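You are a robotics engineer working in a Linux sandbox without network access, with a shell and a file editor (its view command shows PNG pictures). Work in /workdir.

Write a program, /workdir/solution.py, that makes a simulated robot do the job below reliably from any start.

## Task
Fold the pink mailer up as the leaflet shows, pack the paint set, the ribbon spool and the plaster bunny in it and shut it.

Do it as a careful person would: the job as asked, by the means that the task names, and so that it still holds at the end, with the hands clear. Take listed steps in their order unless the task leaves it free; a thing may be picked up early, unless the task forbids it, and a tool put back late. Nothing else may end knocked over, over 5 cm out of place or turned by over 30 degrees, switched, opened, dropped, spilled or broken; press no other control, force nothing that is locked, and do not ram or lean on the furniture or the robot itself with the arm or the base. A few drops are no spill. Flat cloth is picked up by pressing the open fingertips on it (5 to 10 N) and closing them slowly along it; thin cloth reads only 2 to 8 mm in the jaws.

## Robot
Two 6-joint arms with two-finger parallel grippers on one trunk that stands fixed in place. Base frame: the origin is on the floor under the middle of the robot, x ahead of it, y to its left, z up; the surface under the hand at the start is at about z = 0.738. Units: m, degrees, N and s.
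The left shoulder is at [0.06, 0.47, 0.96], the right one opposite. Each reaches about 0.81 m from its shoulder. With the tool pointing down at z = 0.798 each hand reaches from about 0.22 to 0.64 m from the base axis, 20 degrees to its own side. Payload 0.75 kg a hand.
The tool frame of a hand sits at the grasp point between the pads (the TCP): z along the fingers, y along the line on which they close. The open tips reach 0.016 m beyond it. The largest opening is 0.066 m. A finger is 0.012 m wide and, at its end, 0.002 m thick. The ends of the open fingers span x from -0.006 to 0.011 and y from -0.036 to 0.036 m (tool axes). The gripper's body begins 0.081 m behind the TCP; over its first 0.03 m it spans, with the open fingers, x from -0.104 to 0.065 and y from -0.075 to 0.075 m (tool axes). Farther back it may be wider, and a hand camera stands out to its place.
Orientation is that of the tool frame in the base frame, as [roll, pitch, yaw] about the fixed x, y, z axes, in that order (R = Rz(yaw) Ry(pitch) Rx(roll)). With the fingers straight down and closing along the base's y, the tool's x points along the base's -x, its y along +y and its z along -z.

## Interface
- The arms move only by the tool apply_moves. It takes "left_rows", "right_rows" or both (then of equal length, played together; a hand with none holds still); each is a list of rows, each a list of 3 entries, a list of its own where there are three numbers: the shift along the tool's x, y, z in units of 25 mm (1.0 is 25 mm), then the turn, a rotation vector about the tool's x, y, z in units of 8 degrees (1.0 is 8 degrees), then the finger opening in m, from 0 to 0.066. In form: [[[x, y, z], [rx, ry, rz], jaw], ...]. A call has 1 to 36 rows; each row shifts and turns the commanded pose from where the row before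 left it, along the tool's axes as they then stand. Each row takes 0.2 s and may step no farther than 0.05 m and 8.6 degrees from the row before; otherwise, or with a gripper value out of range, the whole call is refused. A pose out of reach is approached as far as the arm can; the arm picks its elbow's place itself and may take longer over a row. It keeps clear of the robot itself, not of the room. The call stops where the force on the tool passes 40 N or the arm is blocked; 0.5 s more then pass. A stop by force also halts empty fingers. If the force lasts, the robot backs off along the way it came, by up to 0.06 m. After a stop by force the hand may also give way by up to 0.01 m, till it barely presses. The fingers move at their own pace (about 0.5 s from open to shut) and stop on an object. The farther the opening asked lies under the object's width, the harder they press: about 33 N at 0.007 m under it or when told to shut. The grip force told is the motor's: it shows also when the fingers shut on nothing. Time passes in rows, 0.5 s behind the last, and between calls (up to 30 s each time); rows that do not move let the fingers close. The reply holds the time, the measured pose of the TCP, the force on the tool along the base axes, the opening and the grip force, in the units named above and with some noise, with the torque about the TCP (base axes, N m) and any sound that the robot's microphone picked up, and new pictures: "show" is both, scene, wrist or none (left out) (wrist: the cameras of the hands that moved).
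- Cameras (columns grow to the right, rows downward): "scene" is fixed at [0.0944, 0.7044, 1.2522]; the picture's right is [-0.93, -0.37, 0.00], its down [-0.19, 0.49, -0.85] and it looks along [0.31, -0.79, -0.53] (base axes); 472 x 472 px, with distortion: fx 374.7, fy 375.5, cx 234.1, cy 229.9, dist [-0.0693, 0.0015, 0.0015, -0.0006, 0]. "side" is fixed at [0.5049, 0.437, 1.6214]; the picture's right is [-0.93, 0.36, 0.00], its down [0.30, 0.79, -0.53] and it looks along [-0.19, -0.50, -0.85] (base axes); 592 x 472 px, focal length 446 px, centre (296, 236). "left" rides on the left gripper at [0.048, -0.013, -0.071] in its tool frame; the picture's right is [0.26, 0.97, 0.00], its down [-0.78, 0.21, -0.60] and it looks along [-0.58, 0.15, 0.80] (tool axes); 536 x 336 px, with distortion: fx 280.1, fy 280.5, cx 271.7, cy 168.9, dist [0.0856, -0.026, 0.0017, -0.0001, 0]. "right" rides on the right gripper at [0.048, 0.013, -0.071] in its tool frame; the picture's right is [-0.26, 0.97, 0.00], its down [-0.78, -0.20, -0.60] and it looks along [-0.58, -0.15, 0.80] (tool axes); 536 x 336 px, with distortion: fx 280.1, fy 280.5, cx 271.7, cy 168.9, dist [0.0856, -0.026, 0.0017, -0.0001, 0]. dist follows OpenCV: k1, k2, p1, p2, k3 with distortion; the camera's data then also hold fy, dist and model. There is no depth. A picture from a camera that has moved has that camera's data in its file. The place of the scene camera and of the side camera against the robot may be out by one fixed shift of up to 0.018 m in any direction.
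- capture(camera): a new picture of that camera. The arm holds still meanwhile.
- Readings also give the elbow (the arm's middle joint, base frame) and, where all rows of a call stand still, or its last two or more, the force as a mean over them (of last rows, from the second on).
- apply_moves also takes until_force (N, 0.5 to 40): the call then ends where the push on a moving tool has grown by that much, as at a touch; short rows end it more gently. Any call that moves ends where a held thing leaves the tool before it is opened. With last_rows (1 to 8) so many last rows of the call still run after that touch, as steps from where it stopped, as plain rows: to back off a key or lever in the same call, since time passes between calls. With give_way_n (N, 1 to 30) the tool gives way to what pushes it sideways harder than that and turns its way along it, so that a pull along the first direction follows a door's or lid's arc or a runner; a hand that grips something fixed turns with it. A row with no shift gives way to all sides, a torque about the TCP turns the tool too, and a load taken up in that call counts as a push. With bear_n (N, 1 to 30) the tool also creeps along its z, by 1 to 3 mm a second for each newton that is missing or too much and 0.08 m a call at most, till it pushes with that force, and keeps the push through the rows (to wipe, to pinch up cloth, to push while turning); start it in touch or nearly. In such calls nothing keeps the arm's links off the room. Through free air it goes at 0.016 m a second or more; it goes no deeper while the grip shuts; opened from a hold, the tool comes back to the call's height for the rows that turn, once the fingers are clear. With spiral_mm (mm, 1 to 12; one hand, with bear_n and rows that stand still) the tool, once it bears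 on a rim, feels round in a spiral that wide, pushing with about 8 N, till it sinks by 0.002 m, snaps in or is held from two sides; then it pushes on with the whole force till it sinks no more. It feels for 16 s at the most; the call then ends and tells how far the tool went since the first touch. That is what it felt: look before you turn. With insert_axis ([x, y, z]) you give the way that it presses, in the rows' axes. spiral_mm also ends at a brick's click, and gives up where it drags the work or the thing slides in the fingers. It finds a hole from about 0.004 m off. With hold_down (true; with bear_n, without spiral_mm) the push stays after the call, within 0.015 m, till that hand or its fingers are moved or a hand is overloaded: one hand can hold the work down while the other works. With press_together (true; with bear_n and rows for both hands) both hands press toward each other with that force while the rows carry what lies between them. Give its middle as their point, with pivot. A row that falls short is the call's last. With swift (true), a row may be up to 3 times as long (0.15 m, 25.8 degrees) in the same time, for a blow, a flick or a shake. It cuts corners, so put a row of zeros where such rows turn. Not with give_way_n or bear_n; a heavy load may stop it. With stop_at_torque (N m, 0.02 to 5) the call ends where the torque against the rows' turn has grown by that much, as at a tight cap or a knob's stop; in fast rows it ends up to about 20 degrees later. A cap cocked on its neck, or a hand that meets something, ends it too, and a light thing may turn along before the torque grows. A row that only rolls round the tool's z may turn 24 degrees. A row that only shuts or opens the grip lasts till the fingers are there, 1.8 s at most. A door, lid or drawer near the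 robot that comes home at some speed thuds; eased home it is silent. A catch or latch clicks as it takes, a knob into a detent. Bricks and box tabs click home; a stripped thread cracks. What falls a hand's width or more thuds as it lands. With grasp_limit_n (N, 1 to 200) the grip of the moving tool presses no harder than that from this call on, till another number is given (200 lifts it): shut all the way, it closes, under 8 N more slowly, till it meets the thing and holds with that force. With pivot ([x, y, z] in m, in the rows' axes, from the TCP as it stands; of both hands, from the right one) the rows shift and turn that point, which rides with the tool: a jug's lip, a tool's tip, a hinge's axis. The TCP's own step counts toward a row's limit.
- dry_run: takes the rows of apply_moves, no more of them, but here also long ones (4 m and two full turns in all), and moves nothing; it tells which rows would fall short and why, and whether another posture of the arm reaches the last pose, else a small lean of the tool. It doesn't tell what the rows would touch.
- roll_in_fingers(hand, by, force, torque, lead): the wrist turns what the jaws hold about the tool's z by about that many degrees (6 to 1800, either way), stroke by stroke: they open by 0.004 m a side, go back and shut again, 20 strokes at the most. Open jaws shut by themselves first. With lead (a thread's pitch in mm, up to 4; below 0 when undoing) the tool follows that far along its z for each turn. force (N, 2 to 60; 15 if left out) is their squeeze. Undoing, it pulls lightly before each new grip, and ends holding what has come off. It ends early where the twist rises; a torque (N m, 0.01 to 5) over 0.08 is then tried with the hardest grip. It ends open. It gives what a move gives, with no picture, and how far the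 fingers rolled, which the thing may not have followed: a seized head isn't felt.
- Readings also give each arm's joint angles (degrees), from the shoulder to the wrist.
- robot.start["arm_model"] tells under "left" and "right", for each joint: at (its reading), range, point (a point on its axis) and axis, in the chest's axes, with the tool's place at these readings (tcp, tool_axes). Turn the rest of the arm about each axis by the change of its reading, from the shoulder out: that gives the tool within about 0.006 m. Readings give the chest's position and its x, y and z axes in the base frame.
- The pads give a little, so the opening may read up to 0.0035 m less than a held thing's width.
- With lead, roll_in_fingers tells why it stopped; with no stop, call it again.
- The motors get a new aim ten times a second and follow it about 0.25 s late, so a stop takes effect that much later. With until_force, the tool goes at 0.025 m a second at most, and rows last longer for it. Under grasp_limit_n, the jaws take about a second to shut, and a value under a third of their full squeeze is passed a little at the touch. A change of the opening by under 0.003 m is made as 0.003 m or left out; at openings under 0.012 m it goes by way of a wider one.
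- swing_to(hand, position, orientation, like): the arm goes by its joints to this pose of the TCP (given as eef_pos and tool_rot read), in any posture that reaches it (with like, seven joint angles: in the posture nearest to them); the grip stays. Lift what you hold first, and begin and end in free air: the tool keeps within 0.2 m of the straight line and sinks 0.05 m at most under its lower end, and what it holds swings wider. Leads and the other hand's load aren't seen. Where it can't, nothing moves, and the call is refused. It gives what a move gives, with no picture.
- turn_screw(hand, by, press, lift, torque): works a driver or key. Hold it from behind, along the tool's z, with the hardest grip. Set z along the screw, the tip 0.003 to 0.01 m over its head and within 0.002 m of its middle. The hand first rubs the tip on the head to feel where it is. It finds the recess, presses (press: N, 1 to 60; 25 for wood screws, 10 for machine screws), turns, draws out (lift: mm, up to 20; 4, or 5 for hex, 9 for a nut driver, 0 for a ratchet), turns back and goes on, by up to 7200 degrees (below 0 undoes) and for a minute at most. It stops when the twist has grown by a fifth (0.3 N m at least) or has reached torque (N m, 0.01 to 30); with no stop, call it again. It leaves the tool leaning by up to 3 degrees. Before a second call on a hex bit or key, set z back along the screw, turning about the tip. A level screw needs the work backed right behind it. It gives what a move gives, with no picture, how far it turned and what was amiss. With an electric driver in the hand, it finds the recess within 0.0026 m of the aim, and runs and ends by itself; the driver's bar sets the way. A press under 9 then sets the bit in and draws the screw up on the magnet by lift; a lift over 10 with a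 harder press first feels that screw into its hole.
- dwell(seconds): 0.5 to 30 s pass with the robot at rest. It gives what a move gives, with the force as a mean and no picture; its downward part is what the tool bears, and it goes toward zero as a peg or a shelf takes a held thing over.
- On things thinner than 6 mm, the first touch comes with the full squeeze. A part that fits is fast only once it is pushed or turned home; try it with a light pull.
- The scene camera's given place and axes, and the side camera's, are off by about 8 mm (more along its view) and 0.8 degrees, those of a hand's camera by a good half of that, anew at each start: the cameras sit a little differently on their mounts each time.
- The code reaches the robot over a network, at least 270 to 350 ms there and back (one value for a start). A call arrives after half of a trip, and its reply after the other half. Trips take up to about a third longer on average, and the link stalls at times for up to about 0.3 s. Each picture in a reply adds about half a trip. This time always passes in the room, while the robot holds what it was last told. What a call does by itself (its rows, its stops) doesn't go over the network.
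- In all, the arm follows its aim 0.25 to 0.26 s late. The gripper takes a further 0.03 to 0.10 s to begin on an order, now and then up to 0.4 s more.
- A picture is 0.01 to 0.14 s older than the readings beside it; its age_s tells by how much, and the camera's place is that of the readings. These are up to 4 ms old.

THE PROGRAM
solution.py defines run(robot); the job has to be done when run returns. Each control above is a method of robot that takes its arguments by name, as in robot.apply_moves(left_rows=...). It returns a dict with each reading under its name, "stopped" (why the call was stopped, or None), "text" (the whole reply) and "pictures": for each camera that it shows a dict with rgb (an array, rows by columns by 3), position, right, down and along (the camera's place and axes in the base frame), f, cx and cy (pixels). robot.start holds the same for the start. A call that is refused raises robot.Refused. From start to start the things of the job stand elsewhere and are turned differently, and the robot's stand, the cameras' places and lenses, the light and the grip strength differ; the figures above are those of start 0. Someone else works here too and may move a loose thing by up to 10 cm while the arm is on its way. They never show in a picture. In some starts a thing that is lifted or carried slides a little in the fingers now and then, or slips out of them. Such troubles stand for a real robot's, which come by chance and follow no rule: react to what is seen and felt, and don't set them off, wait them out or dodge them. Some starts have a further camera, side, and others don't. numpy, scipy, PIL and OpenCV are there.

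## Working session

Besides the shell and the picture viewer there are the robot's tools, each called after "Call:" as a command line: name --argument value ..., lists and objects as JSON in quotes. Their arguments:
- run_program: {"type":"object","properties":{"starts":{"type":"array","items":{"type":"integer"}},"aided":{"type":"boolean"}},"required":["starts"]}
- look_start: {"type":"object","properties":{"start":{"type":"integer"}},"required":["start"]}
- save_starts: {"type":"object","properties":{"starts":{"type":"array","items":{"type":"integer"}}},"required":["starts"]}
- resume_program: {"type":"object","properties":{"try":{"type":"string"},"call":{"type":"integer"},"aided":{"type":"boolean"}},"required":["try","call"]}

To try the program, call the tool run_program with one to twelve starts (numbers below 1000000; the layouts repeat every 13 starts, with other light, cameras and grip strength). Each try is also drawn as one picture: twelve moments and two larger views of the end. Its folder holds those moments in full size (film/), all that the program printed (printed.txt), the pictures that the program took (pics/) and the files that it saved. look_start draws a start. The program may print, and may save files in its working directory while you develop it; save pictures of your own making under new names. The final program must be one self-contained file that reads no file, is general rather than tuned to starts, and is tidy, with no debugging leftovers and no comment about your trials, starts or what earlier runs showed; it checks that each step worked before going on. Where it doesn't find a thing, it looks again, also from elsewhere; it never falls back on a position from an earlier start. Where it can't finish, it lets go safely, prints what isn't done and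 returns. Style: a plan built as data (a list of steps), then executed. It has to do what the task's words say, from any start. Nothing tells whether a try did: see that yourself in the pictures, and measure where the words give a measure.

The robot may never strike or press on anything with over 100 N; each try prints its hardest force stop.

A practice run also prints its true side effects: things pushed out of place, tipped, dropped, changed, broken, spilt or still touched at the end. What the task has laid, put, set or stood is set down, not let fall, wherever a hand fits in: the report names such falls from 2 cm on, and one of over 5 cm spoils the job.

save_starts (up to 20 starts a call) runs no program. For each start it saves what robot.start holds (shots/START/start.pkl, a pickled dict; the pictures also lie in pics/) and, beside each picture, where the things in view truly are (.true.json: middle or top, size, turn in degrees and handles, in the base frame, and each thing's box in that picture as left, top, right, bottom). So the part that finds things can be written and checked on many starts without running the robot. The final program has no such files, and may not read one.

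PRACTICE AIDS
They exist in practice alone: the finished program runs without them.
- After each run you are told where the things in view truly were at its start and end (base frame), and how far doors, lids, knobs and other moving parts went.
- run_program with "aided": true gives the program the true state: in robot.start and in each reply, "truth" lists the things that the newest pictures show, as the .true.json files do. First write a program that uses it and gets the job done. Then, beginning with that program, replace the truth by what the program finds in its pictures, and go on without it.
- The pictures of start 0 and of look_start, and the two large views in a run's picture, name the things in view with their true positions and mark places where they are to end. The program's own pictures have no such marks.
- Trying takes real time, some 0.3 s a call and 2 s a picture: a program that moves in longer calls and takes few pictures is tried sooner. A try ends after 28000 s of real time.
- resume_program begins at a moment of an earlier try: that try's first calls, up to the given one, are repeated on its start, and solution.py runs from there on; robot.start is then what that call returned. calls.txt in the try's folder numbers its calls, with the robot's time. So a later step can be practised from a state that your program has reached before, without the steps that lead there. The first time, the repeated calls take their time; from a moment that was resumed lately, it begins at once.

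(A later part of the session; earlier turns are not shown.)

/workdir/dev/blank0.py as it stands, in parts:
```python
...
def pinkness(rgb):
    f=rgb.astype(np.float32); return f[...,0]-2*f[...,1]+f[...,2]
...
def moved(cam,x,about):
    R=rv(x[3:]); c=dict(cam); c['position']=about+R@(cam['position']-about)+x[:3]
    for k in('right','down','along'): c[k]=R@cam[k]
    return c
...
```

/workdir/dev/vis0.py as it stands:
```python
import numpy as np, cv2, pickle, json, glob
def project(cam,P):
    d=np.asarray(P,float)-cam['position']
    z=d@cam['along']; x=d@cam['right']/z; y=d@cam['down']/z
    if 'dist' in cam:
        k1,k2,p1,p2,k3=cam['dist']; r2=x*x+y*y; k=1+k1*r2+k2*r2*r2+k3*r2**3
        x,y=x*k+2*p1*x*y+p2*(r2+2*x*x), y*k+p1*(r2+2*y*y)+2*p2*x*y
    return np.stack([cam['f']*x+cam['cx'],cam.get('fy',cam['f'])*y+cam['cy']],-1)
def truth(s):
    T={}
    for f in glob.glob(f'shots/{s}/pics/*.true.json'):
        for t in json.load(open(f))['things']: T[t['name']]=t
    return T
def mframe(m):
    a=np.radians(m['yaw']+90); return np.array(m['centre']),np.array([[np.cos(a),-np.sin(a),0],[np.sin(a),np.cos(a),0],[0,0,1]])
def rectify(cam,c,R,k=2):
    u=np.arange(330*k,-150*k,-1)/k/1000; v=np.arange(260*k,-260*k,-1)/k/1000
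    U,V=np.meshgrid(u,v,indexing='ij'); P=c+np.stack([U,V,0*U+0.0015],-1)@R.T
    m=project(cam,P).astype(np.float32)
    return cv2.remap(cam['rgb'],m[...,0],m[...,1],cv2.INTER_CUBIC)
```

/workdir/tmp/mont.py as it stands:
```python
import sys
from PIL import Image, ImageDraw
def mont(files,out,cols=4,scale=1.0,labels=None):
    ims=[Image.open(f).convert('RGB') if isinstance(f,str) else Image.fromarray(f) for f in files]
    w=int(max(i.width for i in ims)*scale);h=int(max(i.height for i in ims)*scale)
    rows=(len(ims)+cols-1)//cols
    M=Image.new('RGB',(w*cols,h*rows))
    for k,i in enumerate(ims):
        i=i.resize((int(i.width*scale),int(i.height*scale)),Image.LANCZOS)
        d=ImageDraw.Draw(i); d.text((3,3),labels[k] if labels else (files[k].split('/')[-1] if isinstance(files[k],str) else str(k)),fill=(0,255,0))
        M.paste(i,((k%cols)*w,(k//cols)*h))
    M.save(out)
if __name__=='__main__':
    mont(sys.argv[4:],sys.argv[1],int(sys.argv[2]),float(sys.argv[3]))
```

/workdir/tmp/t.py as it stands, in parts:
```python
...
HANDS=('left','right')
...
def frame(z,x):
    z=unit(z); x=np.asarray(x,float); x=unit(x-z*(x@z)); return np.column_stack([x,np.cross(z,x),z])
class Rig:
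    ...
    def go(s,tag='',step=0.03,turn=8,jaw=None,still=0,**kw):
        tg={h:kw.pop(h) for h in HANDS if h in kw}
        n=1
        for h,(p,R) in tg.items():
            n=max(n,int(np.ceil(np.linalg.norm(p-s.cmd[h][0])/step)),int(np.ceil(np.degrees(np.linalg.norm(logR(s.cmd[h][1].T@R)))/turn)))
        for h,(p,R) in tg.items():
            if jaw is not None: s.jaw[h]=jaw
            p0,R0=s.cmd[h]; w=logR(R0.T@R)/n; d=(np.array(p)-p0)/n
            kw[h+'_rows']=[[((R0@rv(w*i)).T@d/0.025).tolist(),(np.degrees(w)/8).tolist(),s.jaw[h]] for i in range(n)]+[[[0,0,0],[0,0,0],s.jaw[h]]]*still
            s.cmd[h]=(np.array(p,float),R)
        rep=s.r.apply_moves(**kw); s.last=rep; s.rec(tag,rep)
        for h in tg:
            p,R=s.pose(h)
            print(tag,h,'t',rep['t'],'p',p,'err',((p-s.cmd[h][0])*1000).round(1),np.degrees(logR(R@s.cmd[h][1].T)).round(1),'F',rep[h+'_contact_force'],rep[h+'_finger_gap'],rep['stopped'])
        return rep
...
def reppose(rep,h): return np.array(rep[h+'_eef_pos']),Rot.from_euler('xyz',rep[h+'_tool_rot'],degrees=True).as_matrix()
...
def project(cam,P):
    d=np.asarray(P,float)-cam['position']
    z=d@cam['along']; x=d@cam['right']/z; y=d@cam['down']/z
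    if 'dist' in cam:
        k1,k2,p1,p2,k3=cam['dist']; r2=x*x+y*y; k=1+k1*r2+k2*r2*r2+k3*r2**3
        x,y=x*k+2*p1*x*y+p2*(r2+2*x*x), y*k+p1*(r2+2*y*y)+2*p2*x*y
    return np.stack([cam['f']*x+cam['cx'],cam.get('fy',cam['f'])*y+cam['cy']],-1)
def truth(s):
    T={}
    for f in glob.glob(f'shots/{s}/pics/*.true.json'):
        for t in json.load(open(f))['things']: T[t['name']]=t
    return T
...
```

View /workdir/tmp/a.png

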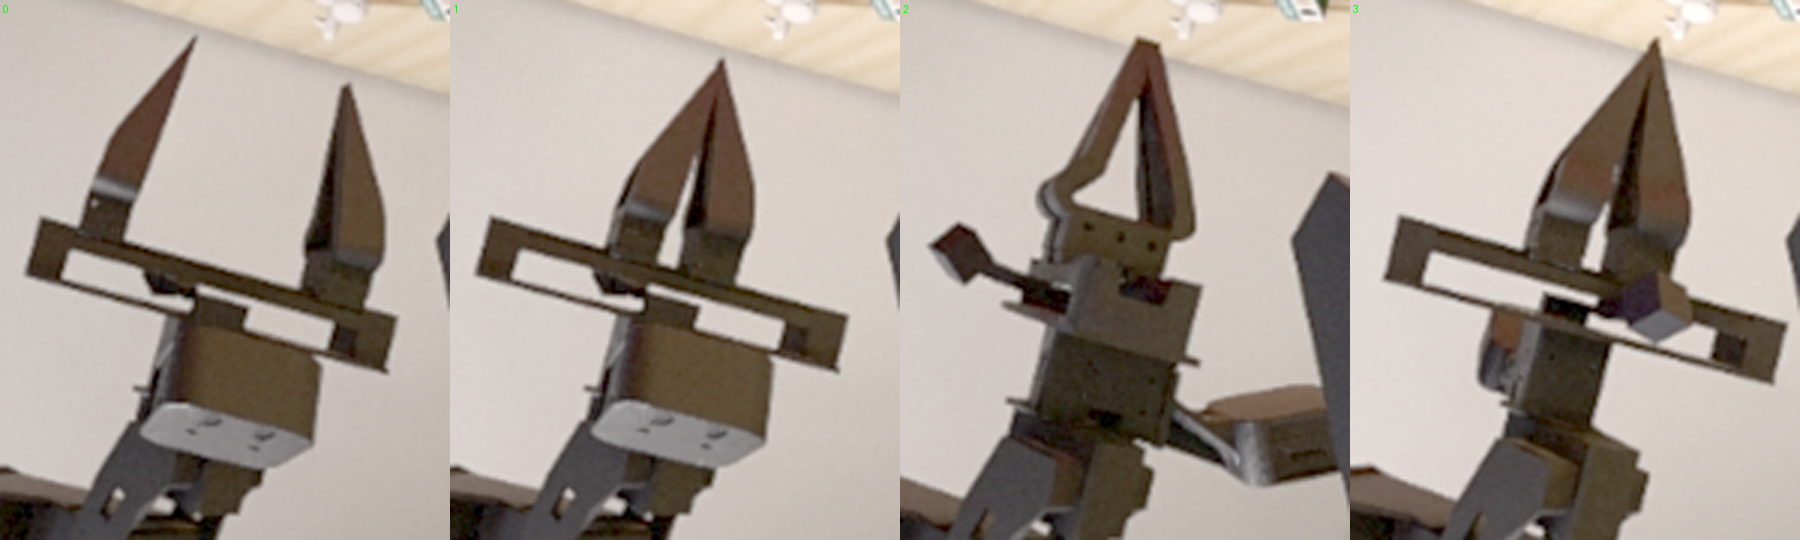

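View /workdir/tmp/b.png

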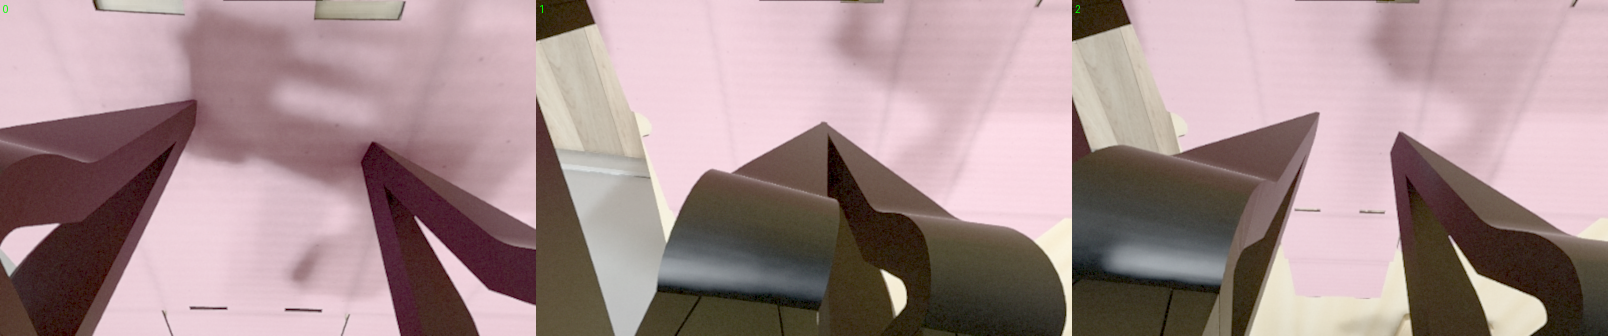

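```bash
cd /workdir; cat dev/lib0.py dev/kin0.py dev/vis0.py dev/blank0.py - > tmp/t.py <<'E'
from mont import mont
from scipy.spatial import cKDTree
HE={(7,'left'):[2.8,-5.1,-6.8],(7,'right'):[2,1.8,-4.9],(9,'left'):[4.8,-6.3,-4.3],(9,'right'):[.5,4.6,-4.6],(4,'left'):[-.5,2,-.7],(4,'right'):[-3.3,.6,4]}
def finger(sh,sg,gap,d):
    x0,x1,t,a0,a1,b,c=sh
    return np.array([[[x0-a0*k,sg*(gap/2+c*k),0.016-k],[x0-a0*k,sg*(gap/2+t+b*k),0.016-k],[x1+a1*k,sg*(gap/2+t+b*k),0.016-k],[x1+a1*k,sg*(gap/2+c*k),0.016-k]] for k in (0,d)]).reshape(-1,3)
def sd(cam,sh,sg,E):
    px=project(cam,finger(sh,sg,0.066,0.03)); hull=px[cv2.convexHull(px.astype(np.float32),returnPoints=False)[:,0]]
    d=np.roll(hull,-1,0)-hull; n=np.c_[d[:,1],-d[:,0]]; n/=np.linalg.norm(n,axis=1,keepdims=True)
    return ((E[:,None]-hull)*n).sum(2).max(1)
C=[];ims=[]
for s in (7,9,4):
  L=pickle.load(open(f'runs/003_start{s}/log.pkl','rb'))
  for h in HANDS:
    V=[(L[i-1][2],r['pictures'][h]) for i,(t,c,r) in enumerate(L) if t=='cap' and h in r['pictures'] and L[i-1][0]=='v']
    im=np.median([v[1]['rgb'][...,0] for v in V],0).astype(np.float32)
    rep,cam=V[0]; p,R=reppose(rep,h); cam=dict(cam); cam['position']=R.T@(cam['position']-p)
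    for k in('right','down','along'): cam[k]=R.T@cam[k]
    print(s,h,cam['position'],cam['along'],cam['f'])
    big=cv2.resize(im,None,fx=4,fy=4,interpolation=cv2.INTER_LINEAR); m=big<0.6*np.percentile(im,80)
    ys,xs=np.nonzero(m&~ndimage.binary_erosion(m,border_value=1)); E=(np.c_[xs,ys]+0.5)/4-0.5; E=E[E[:,1]>10]
    k=moved(cam,np.r_[np.array(HE[s,h])/1000,0,0,0],cam['position']); Es=[]
    for sg in (1,-1):
        t=project(k,np.array([0.0025,sg*0.034,0.016])); Es.append(E[np.linalg.norm(E-t,axis=1)<55][::3])
    C.append((cam,Es,np.array(HE[s,h])/1000,im))
sh0=np.array([-0.0025,0.0075,0.002,0.33,0.33,0.38,0.0])
def res(z):
    r=[(z[:7]-sh0)/[.003,.003,.003,.1,.1,.1,.1]]
    for i,(cam,Es,he,im) in enumerate(C):
        x=z[7+6*i:13+6*i]; k=moved(cam,x,cam['position']+0.09*cam['along'])
        r+=[sd(k,z[:7],sg,E)/2 for sg,E in zip((1,-1),Es)]+[(x[:3]-he)/0.001,x[3:]/0.005]
    return np.concatenate(r)
z=np.r_[sh0,np.concatenate([np.r_[c[2],0,0,0] for c in C])]
z=optimize.least_squares(res,z,x_scale=0.01).x
print(z[:7])
for i,(cam,Es,he,im) in enumerate(C):
    x=z[7+6*i:13+6*i]; k=moved(cam,x,cam['position']+0.09*cam['along']); print((x[:3]*1000).round(1),he*1000,np.degrees(x[3:]).round(1),[sd(k,z[:7],sg,E).std().round(2) for sg,E in zip((1,-1),Es)])
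E
python3 tmp/t.py
```

```text
7 left [ 0.0472 -0.0118 -0.0704] [-0.5784  0.1525  0.8013] 280.1
7 right [ 0.048   0.011  -0.0704] [-0.5773 -0.1534  0.802 ] 280.1
9 left [ 0.0476 -0.0119 -0.0699] [-0.5754  0.1536  0.8032] 280.1
9 right [ 0.048   0.011  -0.0702] [-0.5786 -0.1516  0.8014] 280.1
4 left [ 0.0474 -0.0117 -0.0698] [-0.5777  0.1522  0.8019] 280.1
4 right [ 0.048   0.0109 -0.0703] [-0.5775 -0.1539  0.8018] 280.1
[-0.0022  0.0078  0.0015  0.3291  0.2148  0.403   0.0852]
[ 3.2 -5.7 -5. ] [ 2.8 -5.1 -6.8] [ 0.2  0.  -0.2] [np.float64(0.11), np.float64(0.14)]
[ 2.7  3.4 -4.5] [ 2.   1.8 -4.9] [-0.  -0.1 -0. ] [np.float64(0.12), np.float64(0.11)]
[ 4.5 -6.3 -6.7] [ 4.8 -6.3 -4.3] [-0.1 -0.   0.3] [np.float64(0.15), np.float64(0.19)]
[ 0.5  4.9 -3.7] [ 0.5  4.6 -4.6] [-0.1 -0.   0. ] [np.float64(0.11), np.float64(0.11)]
[-0.8  1.9 -2.6] [-0.5  2.  -0.7] [-0.1 -0.   0.1] [np.float64(0.16), np.float64(0.12)]
[-3.8  0.8  4.5] [-3.3  0.6  4. ] [ 0.   0.1 -0.2] [np.float64(0.18), np.float64(0.13)]
```

```bash
cd /workdir; mkdir -p src; cat > src/10_geometry.py <<'E'
"""Folds a roll-end mailer, packs three things in it and shuts it.

Lengths are in millimetres and angles in degrees; poses are 4 x 4 matrices. The pose of a
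hand is that of its fingertips. The mailer's frame lies on the table under the middle of its
floor: u points from the front wall to the lid, v to the left, w up.
"""
from dataclasses import dataclass, field, replace

import cv2
import numpy as np
from scipy import ndimage, optimize
from scipy.spatial import cKDTree
from scipy.spatial.transform import Rotation

HANDS = ("left", "right")
SIDE = {"left": 1, "right": -1}
OTHER = {"left": "right", "right": "left"}
X, Y, Z = np.eye(3)


class Trouble(Exception):
    """A step did not have the result that it should have."""


# ---------------------------------------------------------------- geometry

def unit(v):
    v = np.asarray(v, float)
    return v / (np.linalg.norm(v, axis=-1, keepdims=True) + 1e-12)


def turn(vector):
    """Rotation matrix of a rotation vector."""
    return cv2.Rodrigues(np.radians(np.asarray(vector, float)))[0]


def turn_vector(matrix):
    return Rotation.from_matrix(matrix).as_rotvec(degrees=True)


def pose(place=(0, 0, 0), axes=None):
    result = np.eye(4)
    result[:3, 3] = place
    if axes is not None:
        result[:3, :3] = axes
    return result


def inverse(frame):
    return pose(-frame[:3, :3].T @ frame[:3, 3], frame[:3, :3].T)


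def carry(frame, points):
    return np.asarray(points, float) @ frame[:3, :3].T + frame[:3, 3]


def turn_about(point, vector):
    axes = turn(vector)
    return pose(point - axes @ np.asarray(point, float), axes)


def level_pose(x, y, z, yaw):
    return pose((x, y, z), turn(yaw * Z))


def yaw_of(frame):
    return np.degrees(np.arctan2(frame[1, 0], frame[0, 0]))


def shifted(frame, by):
    return pose(by) @ frame


def distance(a, b):
    """Shift and turn between two poses."""
    cosine = (np.trace(a[:3, :3].T @ b[:3, :3]) - 1) / 2
    return np.linalg.norm(a[:3, 3] - b[:3, 3]), np.degrees(np.arccos(np.clip(cosine, -1, 1)))


def between(a, b, count):
    """So many evenly spaced poses after a, the last of them b."""
    spin = turn_vector(a[:3, :3].T @ b[:3, :3])
    return [pose(a[:3, 3] + t * (b[:3, 3] - a[:3, 3]), a[:3, :3] @ turn(t * spin))
            for t in np.arange(1, count + 1) / count]


def sin(angle):
    return np.sin(np.radians(angle))


def cos(angle):
    return np.cos(np.radians(angle))


# ---------------------------------------------------------------- the arms' kinematics

SHOULDER = {hand: np.array([60.0, 470.0 * side, 960.0]) for hand, side in SIDE.items()}
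UPPER_ARM, FOREARM, ELBOW_CRANK = 305.9, 300.0, 11.25
TIP_FROM_TCP = pose((2.8, 0, 16))
TIP_FROM_WRIST = np.array([2.8, 0, 215.7])
JOINT_RANGE = np.array([[-172, 172], [-100, 69], [16, 175], [-172, 172], [10, 124], [-173, 173]])


def forward(hand, joints):
    sense = -SIDE[hand]
    axes = turn(sense * joints[0] * Z)
    elbow = SHOULDER[hand] + axes @ turn((joints[1] + ELBOW_CRANK) * Y) @ Z * UPPER_ARM
    axes = axes @ turn((joints[1] + joints[2] - 90) * Y)
    wrist = elbow + axes[:, 0] * FOREARM
    axes = (axes @ turn(sense * joints[3] * X) @ turn(joints[4] * Y)
            @ turn(sense * joints[5] * X) @ turn(90 * Y))
    return pose(wrist + axes @ TIP_FROM_WRIST, axes)


def backward(hand, tip):
    """Joint angles for a pose, elbow up; None if it is too far away."""
    sense = -SIDE[hand]
    span = carry(tip, -TIP_FROM_WRIST) - SHOULDER[hand]
    reach = np.linalg.norm(span)
    if not 100 < reach < UPPER_ARM + FOREARM:
        return None
    bearing = np.degrees(np.arctan2(span[1], span[0]))
    at_shoulder, at_wrist, from_vertical = np.degrees(np.arccos([
        (UPPER_ARM ** 2 + reach ** 2 - FOREARM ** 2) / (2 * UPPER_ARM * reach),
        (FOREARM ** 2 + reach ** 2 - UPPER_ARM ** 2) / (2 * FOREARM * reach), span[2] / reach]))
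    lift, bend = from_vertical - at_shoulder - ELBOW_CRANK, at_shoulder + at_wrist + ELBOW_CRANK
    rest = (turn(bearing * Z) @ turn((lift + bend - 90) * Y)).T @ tip[:3, :3] @ turn(-90 * Y)
    roll, pitch, spin = np.degrees([np.arctan2(rest[1, 0], -rest[2, 0]),
                                    np.arccos(np.clip(rest[0, 0], -1, 1)),
                                    np.arctan2(rest[0, 1], rest[0, 2])])
    return np.array([sense * bearing, lift, bend, sense * roll, pitch, sense * spin])


def within_range(joints):
    return joints is not None and bool(np.all((joints > JOINT_RANGE[:, 0]) & (joints < JOINT_RANGE[:, 1])))


def read_pose(reply, hand):
    axes = Rotation.from_euler("xyz", reply[hand + "_tool_rot"], degrees=True).as_matrix()
    return pose(1000 * np.array(reply[hand + "_eef_pos"]), axes) @ TIP_FROM_TCP


def read_joints(reply, hand):
    told = np.delete(np.array(reply[hand + "_joint angles"], float), 2)
    finer = backward(hand, read_pose(reply, hand))
    return finer if finer is not None and np.abs(finer - told).max() < 1 else told

E
cat > src/20_pictures.py <<'E'

# ---------------------------------------------------------------- pictures

class Picture:
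    """One picture with its lens, the place told for its camera and what its colours say."""

    def __init__(self, name, data, reading):
        self.name, self.rgb = name, np.asarray(data["rgb"])
        self.size = np.array(self.rgb.shape[1::-1])
        self.focal = np.array([data["f"], data.get("fy", data["f"])])
        self.centre = np.array([data["cx"], data["cy"]])
        self.dist = np.array(data.get("dist", np.zeros(5)), float)
        left, _, right = np.linalg.svd(np.column_stack([data["right"], data["down"], data["along"]]))
        self.told = pose(1000 * np.asarray(data["position"]), left @ right)
        self.camera = self.told
        self.joints = {hand: read_joints(reading, hand) for hand in HANDS}
        self.gaps = {hand: 1000 * reading[hand + "_finger_gap"] for hand in HANDS}
        self.mount = inverse(read_pose(reading, name)) @ self.told if name in HANDS else None
        self.smooth = cv2.GaussianBlur(self.rgb.astype(np.float32), (0, 0), 0.8)
        self.light = self.smooth.max(2)
        self.pinkness = self.smooth @ np.float32([1, -2, 1])
        self.dark = self.light < 0.33 * np.percentile(self.light, 90)
        self.pink = (self.pinkness > 0.16 * (self.light + 10)) & ~self.dark
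        solid = cv2.morphologyEx(self.dark.astype(np.uint8), cv2.MORPH_OPEN, np.ones((7, 7)))
        self.hidden = cv2.dilate(solid, np.ones((11, 11))) > 0

    def project(self, points, camera=None):
        """Pixels of points; those far out of view land far outside the picture."""
        local = carry(inverse(self.camera if camera is None else camera), points)
        depth = np.maximum(local[..., 2], np.hypot(local[..., 0], local[..., 1]) / 1.7 + 1e-6)
        x, y = local[..., 0] / depth, local[..., 1] / depth
        k1, k2, p1, p2, k3 = self.dist
        r = x * x + y * y
        gain = 1 + r * (k1 + r * (k2 + r * k3))
        bent = np.stack([x * gain + 2 * p1 * x * y + p2 * (r + 2 * x * x),
                         y * gain + 2 * p2 * x * y + p1 * (r + 2 * y * y)], -1)
        return bent * self.focal + self.centre

    def rays(self, pixels):
        lens = np.array([[self.focal[0], 0, self.centre[0]], [0, self.focal[1], self.centre[1]], [0, 0, 1]])
        flat = cv2.undistortPoints(np.array(pixels, float).reshape(-1, 1, 2), lens, self.dist)[:, 0]
        return unit(np.c_[flat, np.ones(len(flat))]) @ self.camera[:3, :3].T

    def on_level(self, pixels, height):
        rays = self.rays(pixels)
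        return self.camera[:3, 3] + rays * ((height - self.camera[2, 3]) / rays[:, 2:])

    def shows(self, pixels, rim=6):
        return np.all((pixels > rim) & (pixels < self.size - 1 - rim), -1)


def sample(image, pixels):
    return ndimage.map_coordinates(np.asarray(image, np.float32), [pixels[..., 1], pixels[..., 0]],
                                   order=1, mode="nearest")


def mask_edge(mask, skip):
    """Pixels on the edge of a mask and their outward normals."""
    rows, columns = np.nonzero(mask & ~ndimage.binary_erosion(mask, border_value=1) & ~skip)
    down, right = np.gradient(cv2.GaussianBlur(mask.astype(np.float32), (0, 0), 2))
    return np.c_[columns, rows].astype(float), -unit(np.c_[right[rows, columns], down[rows, columns]])


def edge_offsets(image, pixels, normals):
    """How far along each normal the image steps down, and by how much it does."""
    profile = sample(image, pixels[:, None] + normals[:, None] * np.linspace(-4, 4, 17)[:, None])
    high, low = profile[:, :3].mean(1), profile[:, -3:].mean(1)
    share = np.clip((profile - low[:, None]) / np.maximum(high - low, 1e-3)[:, None], 0, 1)
    return (share.mean(1) - 0.5) * 8.5, high - low


def fit(misfit, start, spread, middle=0.0, rounds=30):
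    """Robust least squares, with a normal prior of that spread about the middle."""
    def residuals(x):
        r = misfit(x)
        return np.r_[np.sign(r) * np.sqrt(np.log1p(r * r)), (x - middle) / spread]

    start = np.asarray(start, float)
    found = optimize.least_squares(lambda d: residuals(start + d), 0 * start, x_scale=spread,
                                   max_nfev=rounds, ftol=1e-5)
    return start + found.x


def nudge(six, depth):
    """A small shift and turn of a camera about the point that far ahead of it."""
    return pose(six[:3]) @ turn_about(depth * Z, six[3:])

E
cat > src/40_calibration.py <<'E'

# ---------------------------------------------------------------- calibration on the flat blank

HALF_OUTLINE = np.array([
    (-117.5, 0), (-118.8, 5), (-122.5, 8.7), (-127.5, 10), (-127.5, 91), (-125.5, 91.5), (-124, 120),
    (-110, 145), (-66, 145), (-62, 141), (-60.3, 141), (-60.3, 163.7), (-55.5, 163.7), (-53, 237.2),
    (-40, 237.2), (-39, 238.5), (-23, 238.5), (-22, 237.2), (22, 237.2), (23, 238.5), (39, 238.5),
    (40, 237.2), (53, 237.2), (55.5, 163.7), (60.3, 163.7), (60.3, 141), (62, 141), (66, 145),
    (110, 145), (124, 120), (125.5, 91.5), (128, 91), (128, 84), (130.7, 84), (133.7, 97), (140.2, 110),
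    (150.2, 122), (165, 134.2), (178.5, 142.3), (214, 142.3), (234, 84), (242, 83), (242, 78.2),
    (286, 77.5), (293, 76), (299, 71.7), (303, 66), (304.5, 59), (304.5, 0)])
OUTLINE = np.vstack([HALF_OUTLINE, HALF_OUTLINE[-2:0:-1] * (1, -1)])
CARD = 3.0
TABLE_ROUGHLY = 739.0


def outline_points(spacing=3.0):
    """Points along the upper edge of the flat blank, and the edge's direction at each."""
    points, directions = [], []
    for a, b in zip(OUTLINE, np.roll(OUTLINE, -1, 0)):
        length = np.linalg.norm(b - a)
        if length > 6:
            for t in np.linspace(2, length - 2, int(length / spacing)):
                points.append([*(a + unit(b - a) * t), CARD])
                directions.append([*unit(b - a), 0])
    return np.array(points), np.array(directions)


EDGE_POINTS, EDGE_DIRECTIONS = outline_points()


def search_blank(picture, table, cell=5.0):
    """The flat blank's rough pose, and the share of it that the picture confirms."""
    xs, ys = np.arange(-250, 1050, cell), np.arange(-750, 750, cell)
    pixels = picture.project(np.stack([*np.meshgrid(xs, ys), np.full((len(ys), len(xs)), table + CARD)], -1))
    seen = picture.shows(pixels, 0) * (1 - sample(picture.dark, pixels))
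    evidence = (seen * (2 * sample(picture.pink, pixels) - 1)).astype(np.float32)
    radius, best = int(345 / cell), (-np.inf, None)
    for yaw in range(-180, 180, 3):
        shape = np.zeros((2 * radius + 1,) * 2, np.float32)
        corners = OUTLINE @ turn(yaw * Z)[:2, :2].T / cell + radius
        cv2.fillPoly(shape, [np.round(corners * 16).astype(np.int32)], 1.0, shift=4)
        _, score, _, (i, j) = cv2.minMaxLoc(cv2.matchTemplate(evidence, shape / shape.sum(), cv2.TM_CCORR))
        if score > best[0]:
            best = score, level_pose(xs[i + radius], ys[j + radius], table, yaw)
    return best


@dataclass
class EdgeMatch:
    """Points of the blank's outline and where a picture shows them."""
    picture: Picture
    points: np.ndarray
    pixels: np.ndarray
    normals: np.ndarray

    def misfit(self, blank, camera):
        return ((self.picture.project(carry(blank, self.points), camera) - self.pixels) * self.normals).sum(1)


def match_blank(picture, blank, widths=(20, 14, 10, 7, 5, 3, 2)):
    """Pulls the outline onto the pink edges of a picture; None if it does not fit them."""
    edge, outward = mask_edge(picture.pink, picture.hidden)
    if len(edge) < 100:
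        return None
    spread, six = np.array([10, 10, 10, 3, 3, 3.0]), np.zeros(6)

    def drawn():
        camera = picture.camera @ nudge(six, 90)
        pixels = picture.project(carry(blank, EDGE_POINTS), camera)
        along = unit(picture.project(carry(blank, EDGE_POINTS + 0.1 * EDGE_DIRECTIONS), camera) - pixels)
        return pixels, along[:, ::-1] * (1, -1)

    def refit(match, width):
        return fit(lambda x: match.misfit(blank, picture.camera @ nudge(x, 90)) / width, six, spread, rounds=8)

    for width in widths:
        pixels, normals = drawn()
        gap, nearest = cKDTree(np.c_[pixels, 2 * width * normals]).query(np.c_[edge, 2 * width * outward][::2])
        near = gap < 4 * width
        six = refit(EdgeMatch(picture, EDGE_POINTS[nearest[near]], edge[::2][near], normals[nearest[near]]), width / 2)
    for _ in range(3):
        pixels, normals = drawn()
        offset, step = edge_offsets(picture.pinkness, pixels, normals)
        clear = picture.shows(pixels) & (sample(picture.hidden, pixels) < 0.1)
        good = clear & (step > 0.5 * np.median(picture.pinkness[picture.pink]))
        if good.sum() < max(60, 0.5 * clear.sum()):
            return None
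        match = EdgeMatch(picture, EDGE_POINTS[good], (pixels + normals * offset[:, None])[good], normals[good])
        six = refit(match, 0.7)
    return match if np.median(np.abs(match.misfit(blank, picture.camera @ nudge(six, 90)))) < 0.5 else None


def finger_end(side, gap):
    """Corners of the last 30 mm of a finger, in the hand's frame."""
    return np.array([(x, side * (gap / 2 + y), z) for xs, ys, z in
                     (((-5, 5), (0, 1.5), 0), ((-14.9, 11.4), (2.55, 13.6), -30)) for x in xs for y in ys])


def outside_by(corners, pixels):
    """Signed distance of pixels from the convex hull of the corners."""
    hull = corners[cv2.convexHull(corners.astype(np.float32), returnPoints=False)[:, 0]]
    normals = unit(np.roll(hull, -1, 0) - hull)[:, ::-1] * (1, -1)
    return ((pixels[:, None] - hull) * normals).sum(2).max(1)


class FingerMatch:
    """The edges of a hand's own fingertips, which stay put in all pictures of its camera."""

    def __init__(self, pictures):
        self.picture = first = pictures[0]
        self.ends = [finger_end(side, first.gaps[first.name]) for side in (1, -1)]
        red = np.percentile([picture.smooth[..., 0] for picture in pictures], 60, axis=0)
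        black = red < 0.6 * np.percentile(red, 80)
        labels = ndimage.label(black)[0]
        edge, outward = mask_edge(black & np.isin(labels, labels[-1]), np.zeros_like(black))
        edge += outward * edge_offsets(-red, edge, outward)[0][:, None]
        self.edges, self.six = [], np.zeros(6)
        tips = [first.project(end[:4].mean(0), first.mount) for end in self.ends]
        for end, tip in zip(self.ends, tips):
            near = edge[np.linalg.norm(edge - tip, axis=1) < 75]
            if len(near) < 30:
                raise Trouble(f"the {first.name} camera does not show the fingertips")
            ahead = near @ unit(tip - first.project(end[4:].mean(0), first.mount))
            self.edges.append(edge[np.linalg.norm(edge - near[ahead.argmax()], axis=1) < 55])
        for width in (20, 5, 1):
            self.six = fit(lambda x: self.misfit(x) / width, self.six, np.array([5, 5, 5, 0.1, 0.1, 0.1]))

    def misfit(self, six):
        mount = self.picture.mount @ nudge(six, 90)
        return np.concatenate([outside_by(self.picture.project(end, mount), edge)
                               for end, edge in zip(self.ends, self.edges)])


class Calibration:
    """How the joints and the cameras truly differ from their readings."""

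    SPREAD = {"blank": [50, 50, 8, 20], "scene": [9, 9, 12, 0.7, 0.7, 0.7], "side": [9, 9, 12, 0.7, 0.7, 0.7],
              "left": [4, 4, 4, 0.35, 0.35, 0.35], "right": [4, 4, 4, 0.35, 0.35, 0.35],
              "left joints": [1, 1, 1, 2, 2, 2], "right joints": [1, 1, 1, 2, 2, 2]}

    def __init__(self):
        self.values = {name: np.zeros(len(spread)) for name, spread in self.SPREAD.items()}
        self.matches, self.fingers = [], {}

    @property
    def blank(self):
        return level_pose(*self.values["blank"])

    def true_pose(self, hand, joints):
        return forward(hand, joints + self.values[hand + " joints"])

    def joints_for(self, hand, tip):
        joints = backward(hand, tip)
        return None if joints is None else joints - self.values[hand + " joints"]

    def camera(self, picture, values=None):
        values, name = values or self.values, picture.name
        if name not in HANDS:
            return picture.told @ nudge(values[name], 0)
        return forward(name, picture.joints[name] + values[name + " joints"]) @ picture.mount @ nudge(values[name], 90)

    def errors(self):
        return np.array([np.median(np.abs(m.misfit(self.blank, self.camera(m.picture)))) for m in self.matches])

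    def solve(self, widths=(10, 2)):
        cuts = np.cumsum([len(spread) for spread in self.SPREAD.values()])[:-1]
        spread = np.concatenate(list(self.SPREAD.values()))
        middle = np.zeros(len(spread))
        middle[:4] = *self.values["blank"][:2], TABLE_ROUGHLY, self.values["blank"][3]

        def misfit(x):
            values = dict(zip(self.SPREAD, np.split(x, cuts)))
            blank = level_pose(*values["blank"])
            return np.concatenate([m.misfit(blank, self.camera(m.picture, values))[::2] for m in self.matches]
                                  + [match.misfit(values[hand]) for hand, match in self.fingers.items()])

        for width in widths:
            found = fit(lambda x: misfit(x) / width, np.concatenate(list(self.values.values())), spread, middle, 12)
            self.values = dict(zip(self.SPREAD, np.split(found, cuts)))

E
cat src/10* src/20* src/40* - > tmp/t.py <<'E'
import pickle,time,sys
sys.path+=['dev']
from vis0 import truth
np.set_printoptions(precision=1,suppress=True,linewidth=200)
for s in range(0,20,2):
    st=pickle.load(open(f'shots/{s}/start.pkl','rb')); m=truth(s)['pink mailer']; o=''
    for n in ('scene','side'):
        p=Picture(n,st['pictures'][n],st); sc,B=search_blank(p,739); M=match_blank(p,B,(7,5,3,2))
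        o+=f" {n} {sc:.2f} {B[:2,3]-1000*np.array(m['centre'][:2])} {yaw_of(B)-m['yaw']-90:.0f} {M and len(M.points)}"
    print(s,o)
for s in (7,9,4):
  L=pickle.load(open(f'runs/003_start{s}/log.pkl','rb')); P=[]
  for i,(tag,cmd,rep) in enumerate(L[:60]):
    if tag!='cap': last=rep; continue
    (n,d),=rep['pictures'].items(); P.append(Picture(n,d,last))
  for sub in (P[:1]+P[2:12],P[:2]+P[13:22]):
    t=time.time(); C=Calibration(); sc,B=search_blank(P[0],739); C.values['blank']=np.r_[B[:3,3],yaw_of(B)]
    for p in sub:
        p.camera=C.camera(p); M=match_blank(p,C.blank)
        if M: C.matches.append(M)
    C.fingers['left']=FingerMatch([p for p in sub if p.name=='left']); C.values['left']=C.fingers['left'].six
    C.solve(); print(s,C.errors(),C.values['blank'],C.values['left joints'],C.values['left'],round(time.time()-t,1))
    print('    ',[(inverse(C.blank)@C.true_pose('left',np.array(q)))[:3,3] for q in ([60,45,70,0,60,0],[40,30,100,30,40,0],[50,40,70,-30,60,90])])
E
python3 tmp/t.py
```

```text
0  scene 0.73 [-16.  21.] 0 393 side 0.77 [-6. -9.] 0 344
2  scene 0.85 [-17.  29.] -1 459 side 0.92 [-12.  -1.] -1 483
4  scene 0.98 [ -2. -54.] 0 479 side 0.48 [13.  1.] 0 402
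6  scene 0.90 [15. -9.] 1 435 side 0.67 [15. 11.] -2 297
8  scene 0.80 [-10.  39.] -1 489 side 0.63 [ 0. 24.] -1 394
10  scene 0.79 [-8. 46.] -2 451 side 0.85 [-13.  16.] -2 418
12  scene 0.87 [-12.  11.] -1 447 side 0.87 [-2.  1.] -1 497
14  scene 0.93 [-8. -2.] 0 486 side 0.92 [7. 3.] 0 495
16  scene 0.74 [-9. 18.] -1 432 side 0.49 [11. -7.] -1 269
18  scene 0.97 [ 11. -46.] 0 476 side 0.89 [1. 4.] 0 453
7 [0.1 0.3 0.5 0.5 1.  0.5 0.7 0.8 0.3 0.4 0.2] [316.4  -6.7 730.2  -8.2] [ 2.1  0.8 -0.8 -6.8  0.1  0.8] [-4.8 -0.8 -6.2  0.2  0.4 -0.2] 1.5
     [array([16.8,  8.2, 55.1]), array([ 42.1, 123.4,  59.6]), array([166.4, 117.4, 135.9])]
7 [0.2 0.2 0.6 0.8 0.4 0.3 0.4 0.2 0.5] [334.3  -4.6 729.2  -8.6] [ 0.7  0.7  0.  -6.9 -0.4  0.6] [-5.1  0.2 -6.8  0.1  0.5 -0.1] 1.4
     [array([ 8.4, 14.3, 53.8]), array([ 29. , 130.5,  58.3]), array([154.3, 126.9, 134.3])]
9 [0.2 0.2 0.3 0.4 0.4 0.2 0.3 0.5 0.3 0.2] [334.1 -23.2 741.   12.3] [-0.1 -0.  -0.1  1.3 -0.2 -1.5] [-4.8 -0.7 -8.9  0.2 -0.6  0.3] 1.3
     [array([-0.4, 21.3, 47.7]), array([ 74.5, 115.8,  59.5]), array([178.6,  79.8, 116.4])]
9 [0.2 0.2 0.4 0.3 0.2 0.6 0.3 0.3 0.3 0.3] [333.5 -21.7 742.2  12.2] [-0.1 -0.3  0.3  1.2 -0.4 -1.5] [-4.4 -0.5 -9.2  0.4 -0.7  0.2] 1.3
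     [array([-0.3, 20.6, 47.7]), array([ 74. , 115.6,  59.1]), array([178.4,  79.1, 116.4])]
4 [0.1 0.4 0.5 0.5 0.4 0.6 0.5 0.3 0.3 0.2] [331.   52.3 740.8  27.2] [-0.   0.2 -0.4  0.6 -0.6  4.2] [ 1.6  2.6 -1.3  0.   0.1  0. ] 1.3
     [array([-24.9, -50.1,  46.9]), array([72.1, 23.1, 58.3]), array([163.2, -40. , 116.9])]
4 [0.1 0.2 0.3 0.3 0.2 0.5 0.4 0.2] [332.6  53.9 740.   27.1] [-0.2  0.4 -0.6  0.5 -0.6  4. ] [ 1.8  2.6 -1.1  0.1  0.2  0.1] 1.2
     [array([-25. , -51.3,  46.9]), array([71.9, 22.2, 58.5]), array([163.1, -40.5, 117.1])]
```

```bash
cd /workdir; cat src/10* src/20* src/40* - > tmp/t.py <<'E'
import pickle,time,sys
sys.path+=['dev']
from vis0 import truth
from mont import mont
ims=[]
for s in range(13):
    acc=0;wt=0
    for ss in (s,s+13):
      if ss>19: continue
      st=pickle.load(open(f'shots/{ss}/start.pkl','rb')); m=truth(ss)['pink mailer']; T=level_pose(*(1000*np.array(m['centre'])-[0,0,1.5]),m['yaw']+90)
      for n in ('scene','side','left','right'):
        p=Picture(n,st['pictures'][n],st)
        if n not in HANDS:
            sc,B=search_blank(p,T[2,3]); M=match_blank(p,B,(7,5,3,2)); six=np.zeros(6)
            for w in (30,5,1): six=fit(lambda x:M.misfit(T,p.told@nudge(x,0))/w,six,np.array([10,10,10,1,1,1.]))
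            p.camera=p.told@nudge(six,0)
        xs,ys=np.arange(850,50,-2.5),np.arange(450,-550,-2.5)
        P=np.stack([*np.meshgrid(xs,ys,indexing='ij'),np.full((len(xs),len(ys)),T[2,3])],-1); px=p.project(P).astype(np.float32)
        w=p.shows(px,0)*(1.001-sample(p.dark,px))*{'side':10,'scene':1}.get(n,0.1)
        acc=acc+cv2.remap(p.rgb,px[...,0],px[...,1],cv2.INTER_LINEAR)*w[...,None]; wt=wt+w
    im=(acc/(wt[...,None]+1e-9)).astype(np.uint8)
    o=OUTLINE+[340,0]; cv2.polylines(im,[np.c_[(450-o[:,1])/2.5,(850-o[:,0])/2.5].astype(np.int32)],True,(0,0,255))
    cv2.line(im,(0,272),(400,272),(255,0,0))
    ims.append(im)
mont(ims,'tmp/a.png',4,1)
E
python3 tmp/t.py
```

```text
(no output)
```

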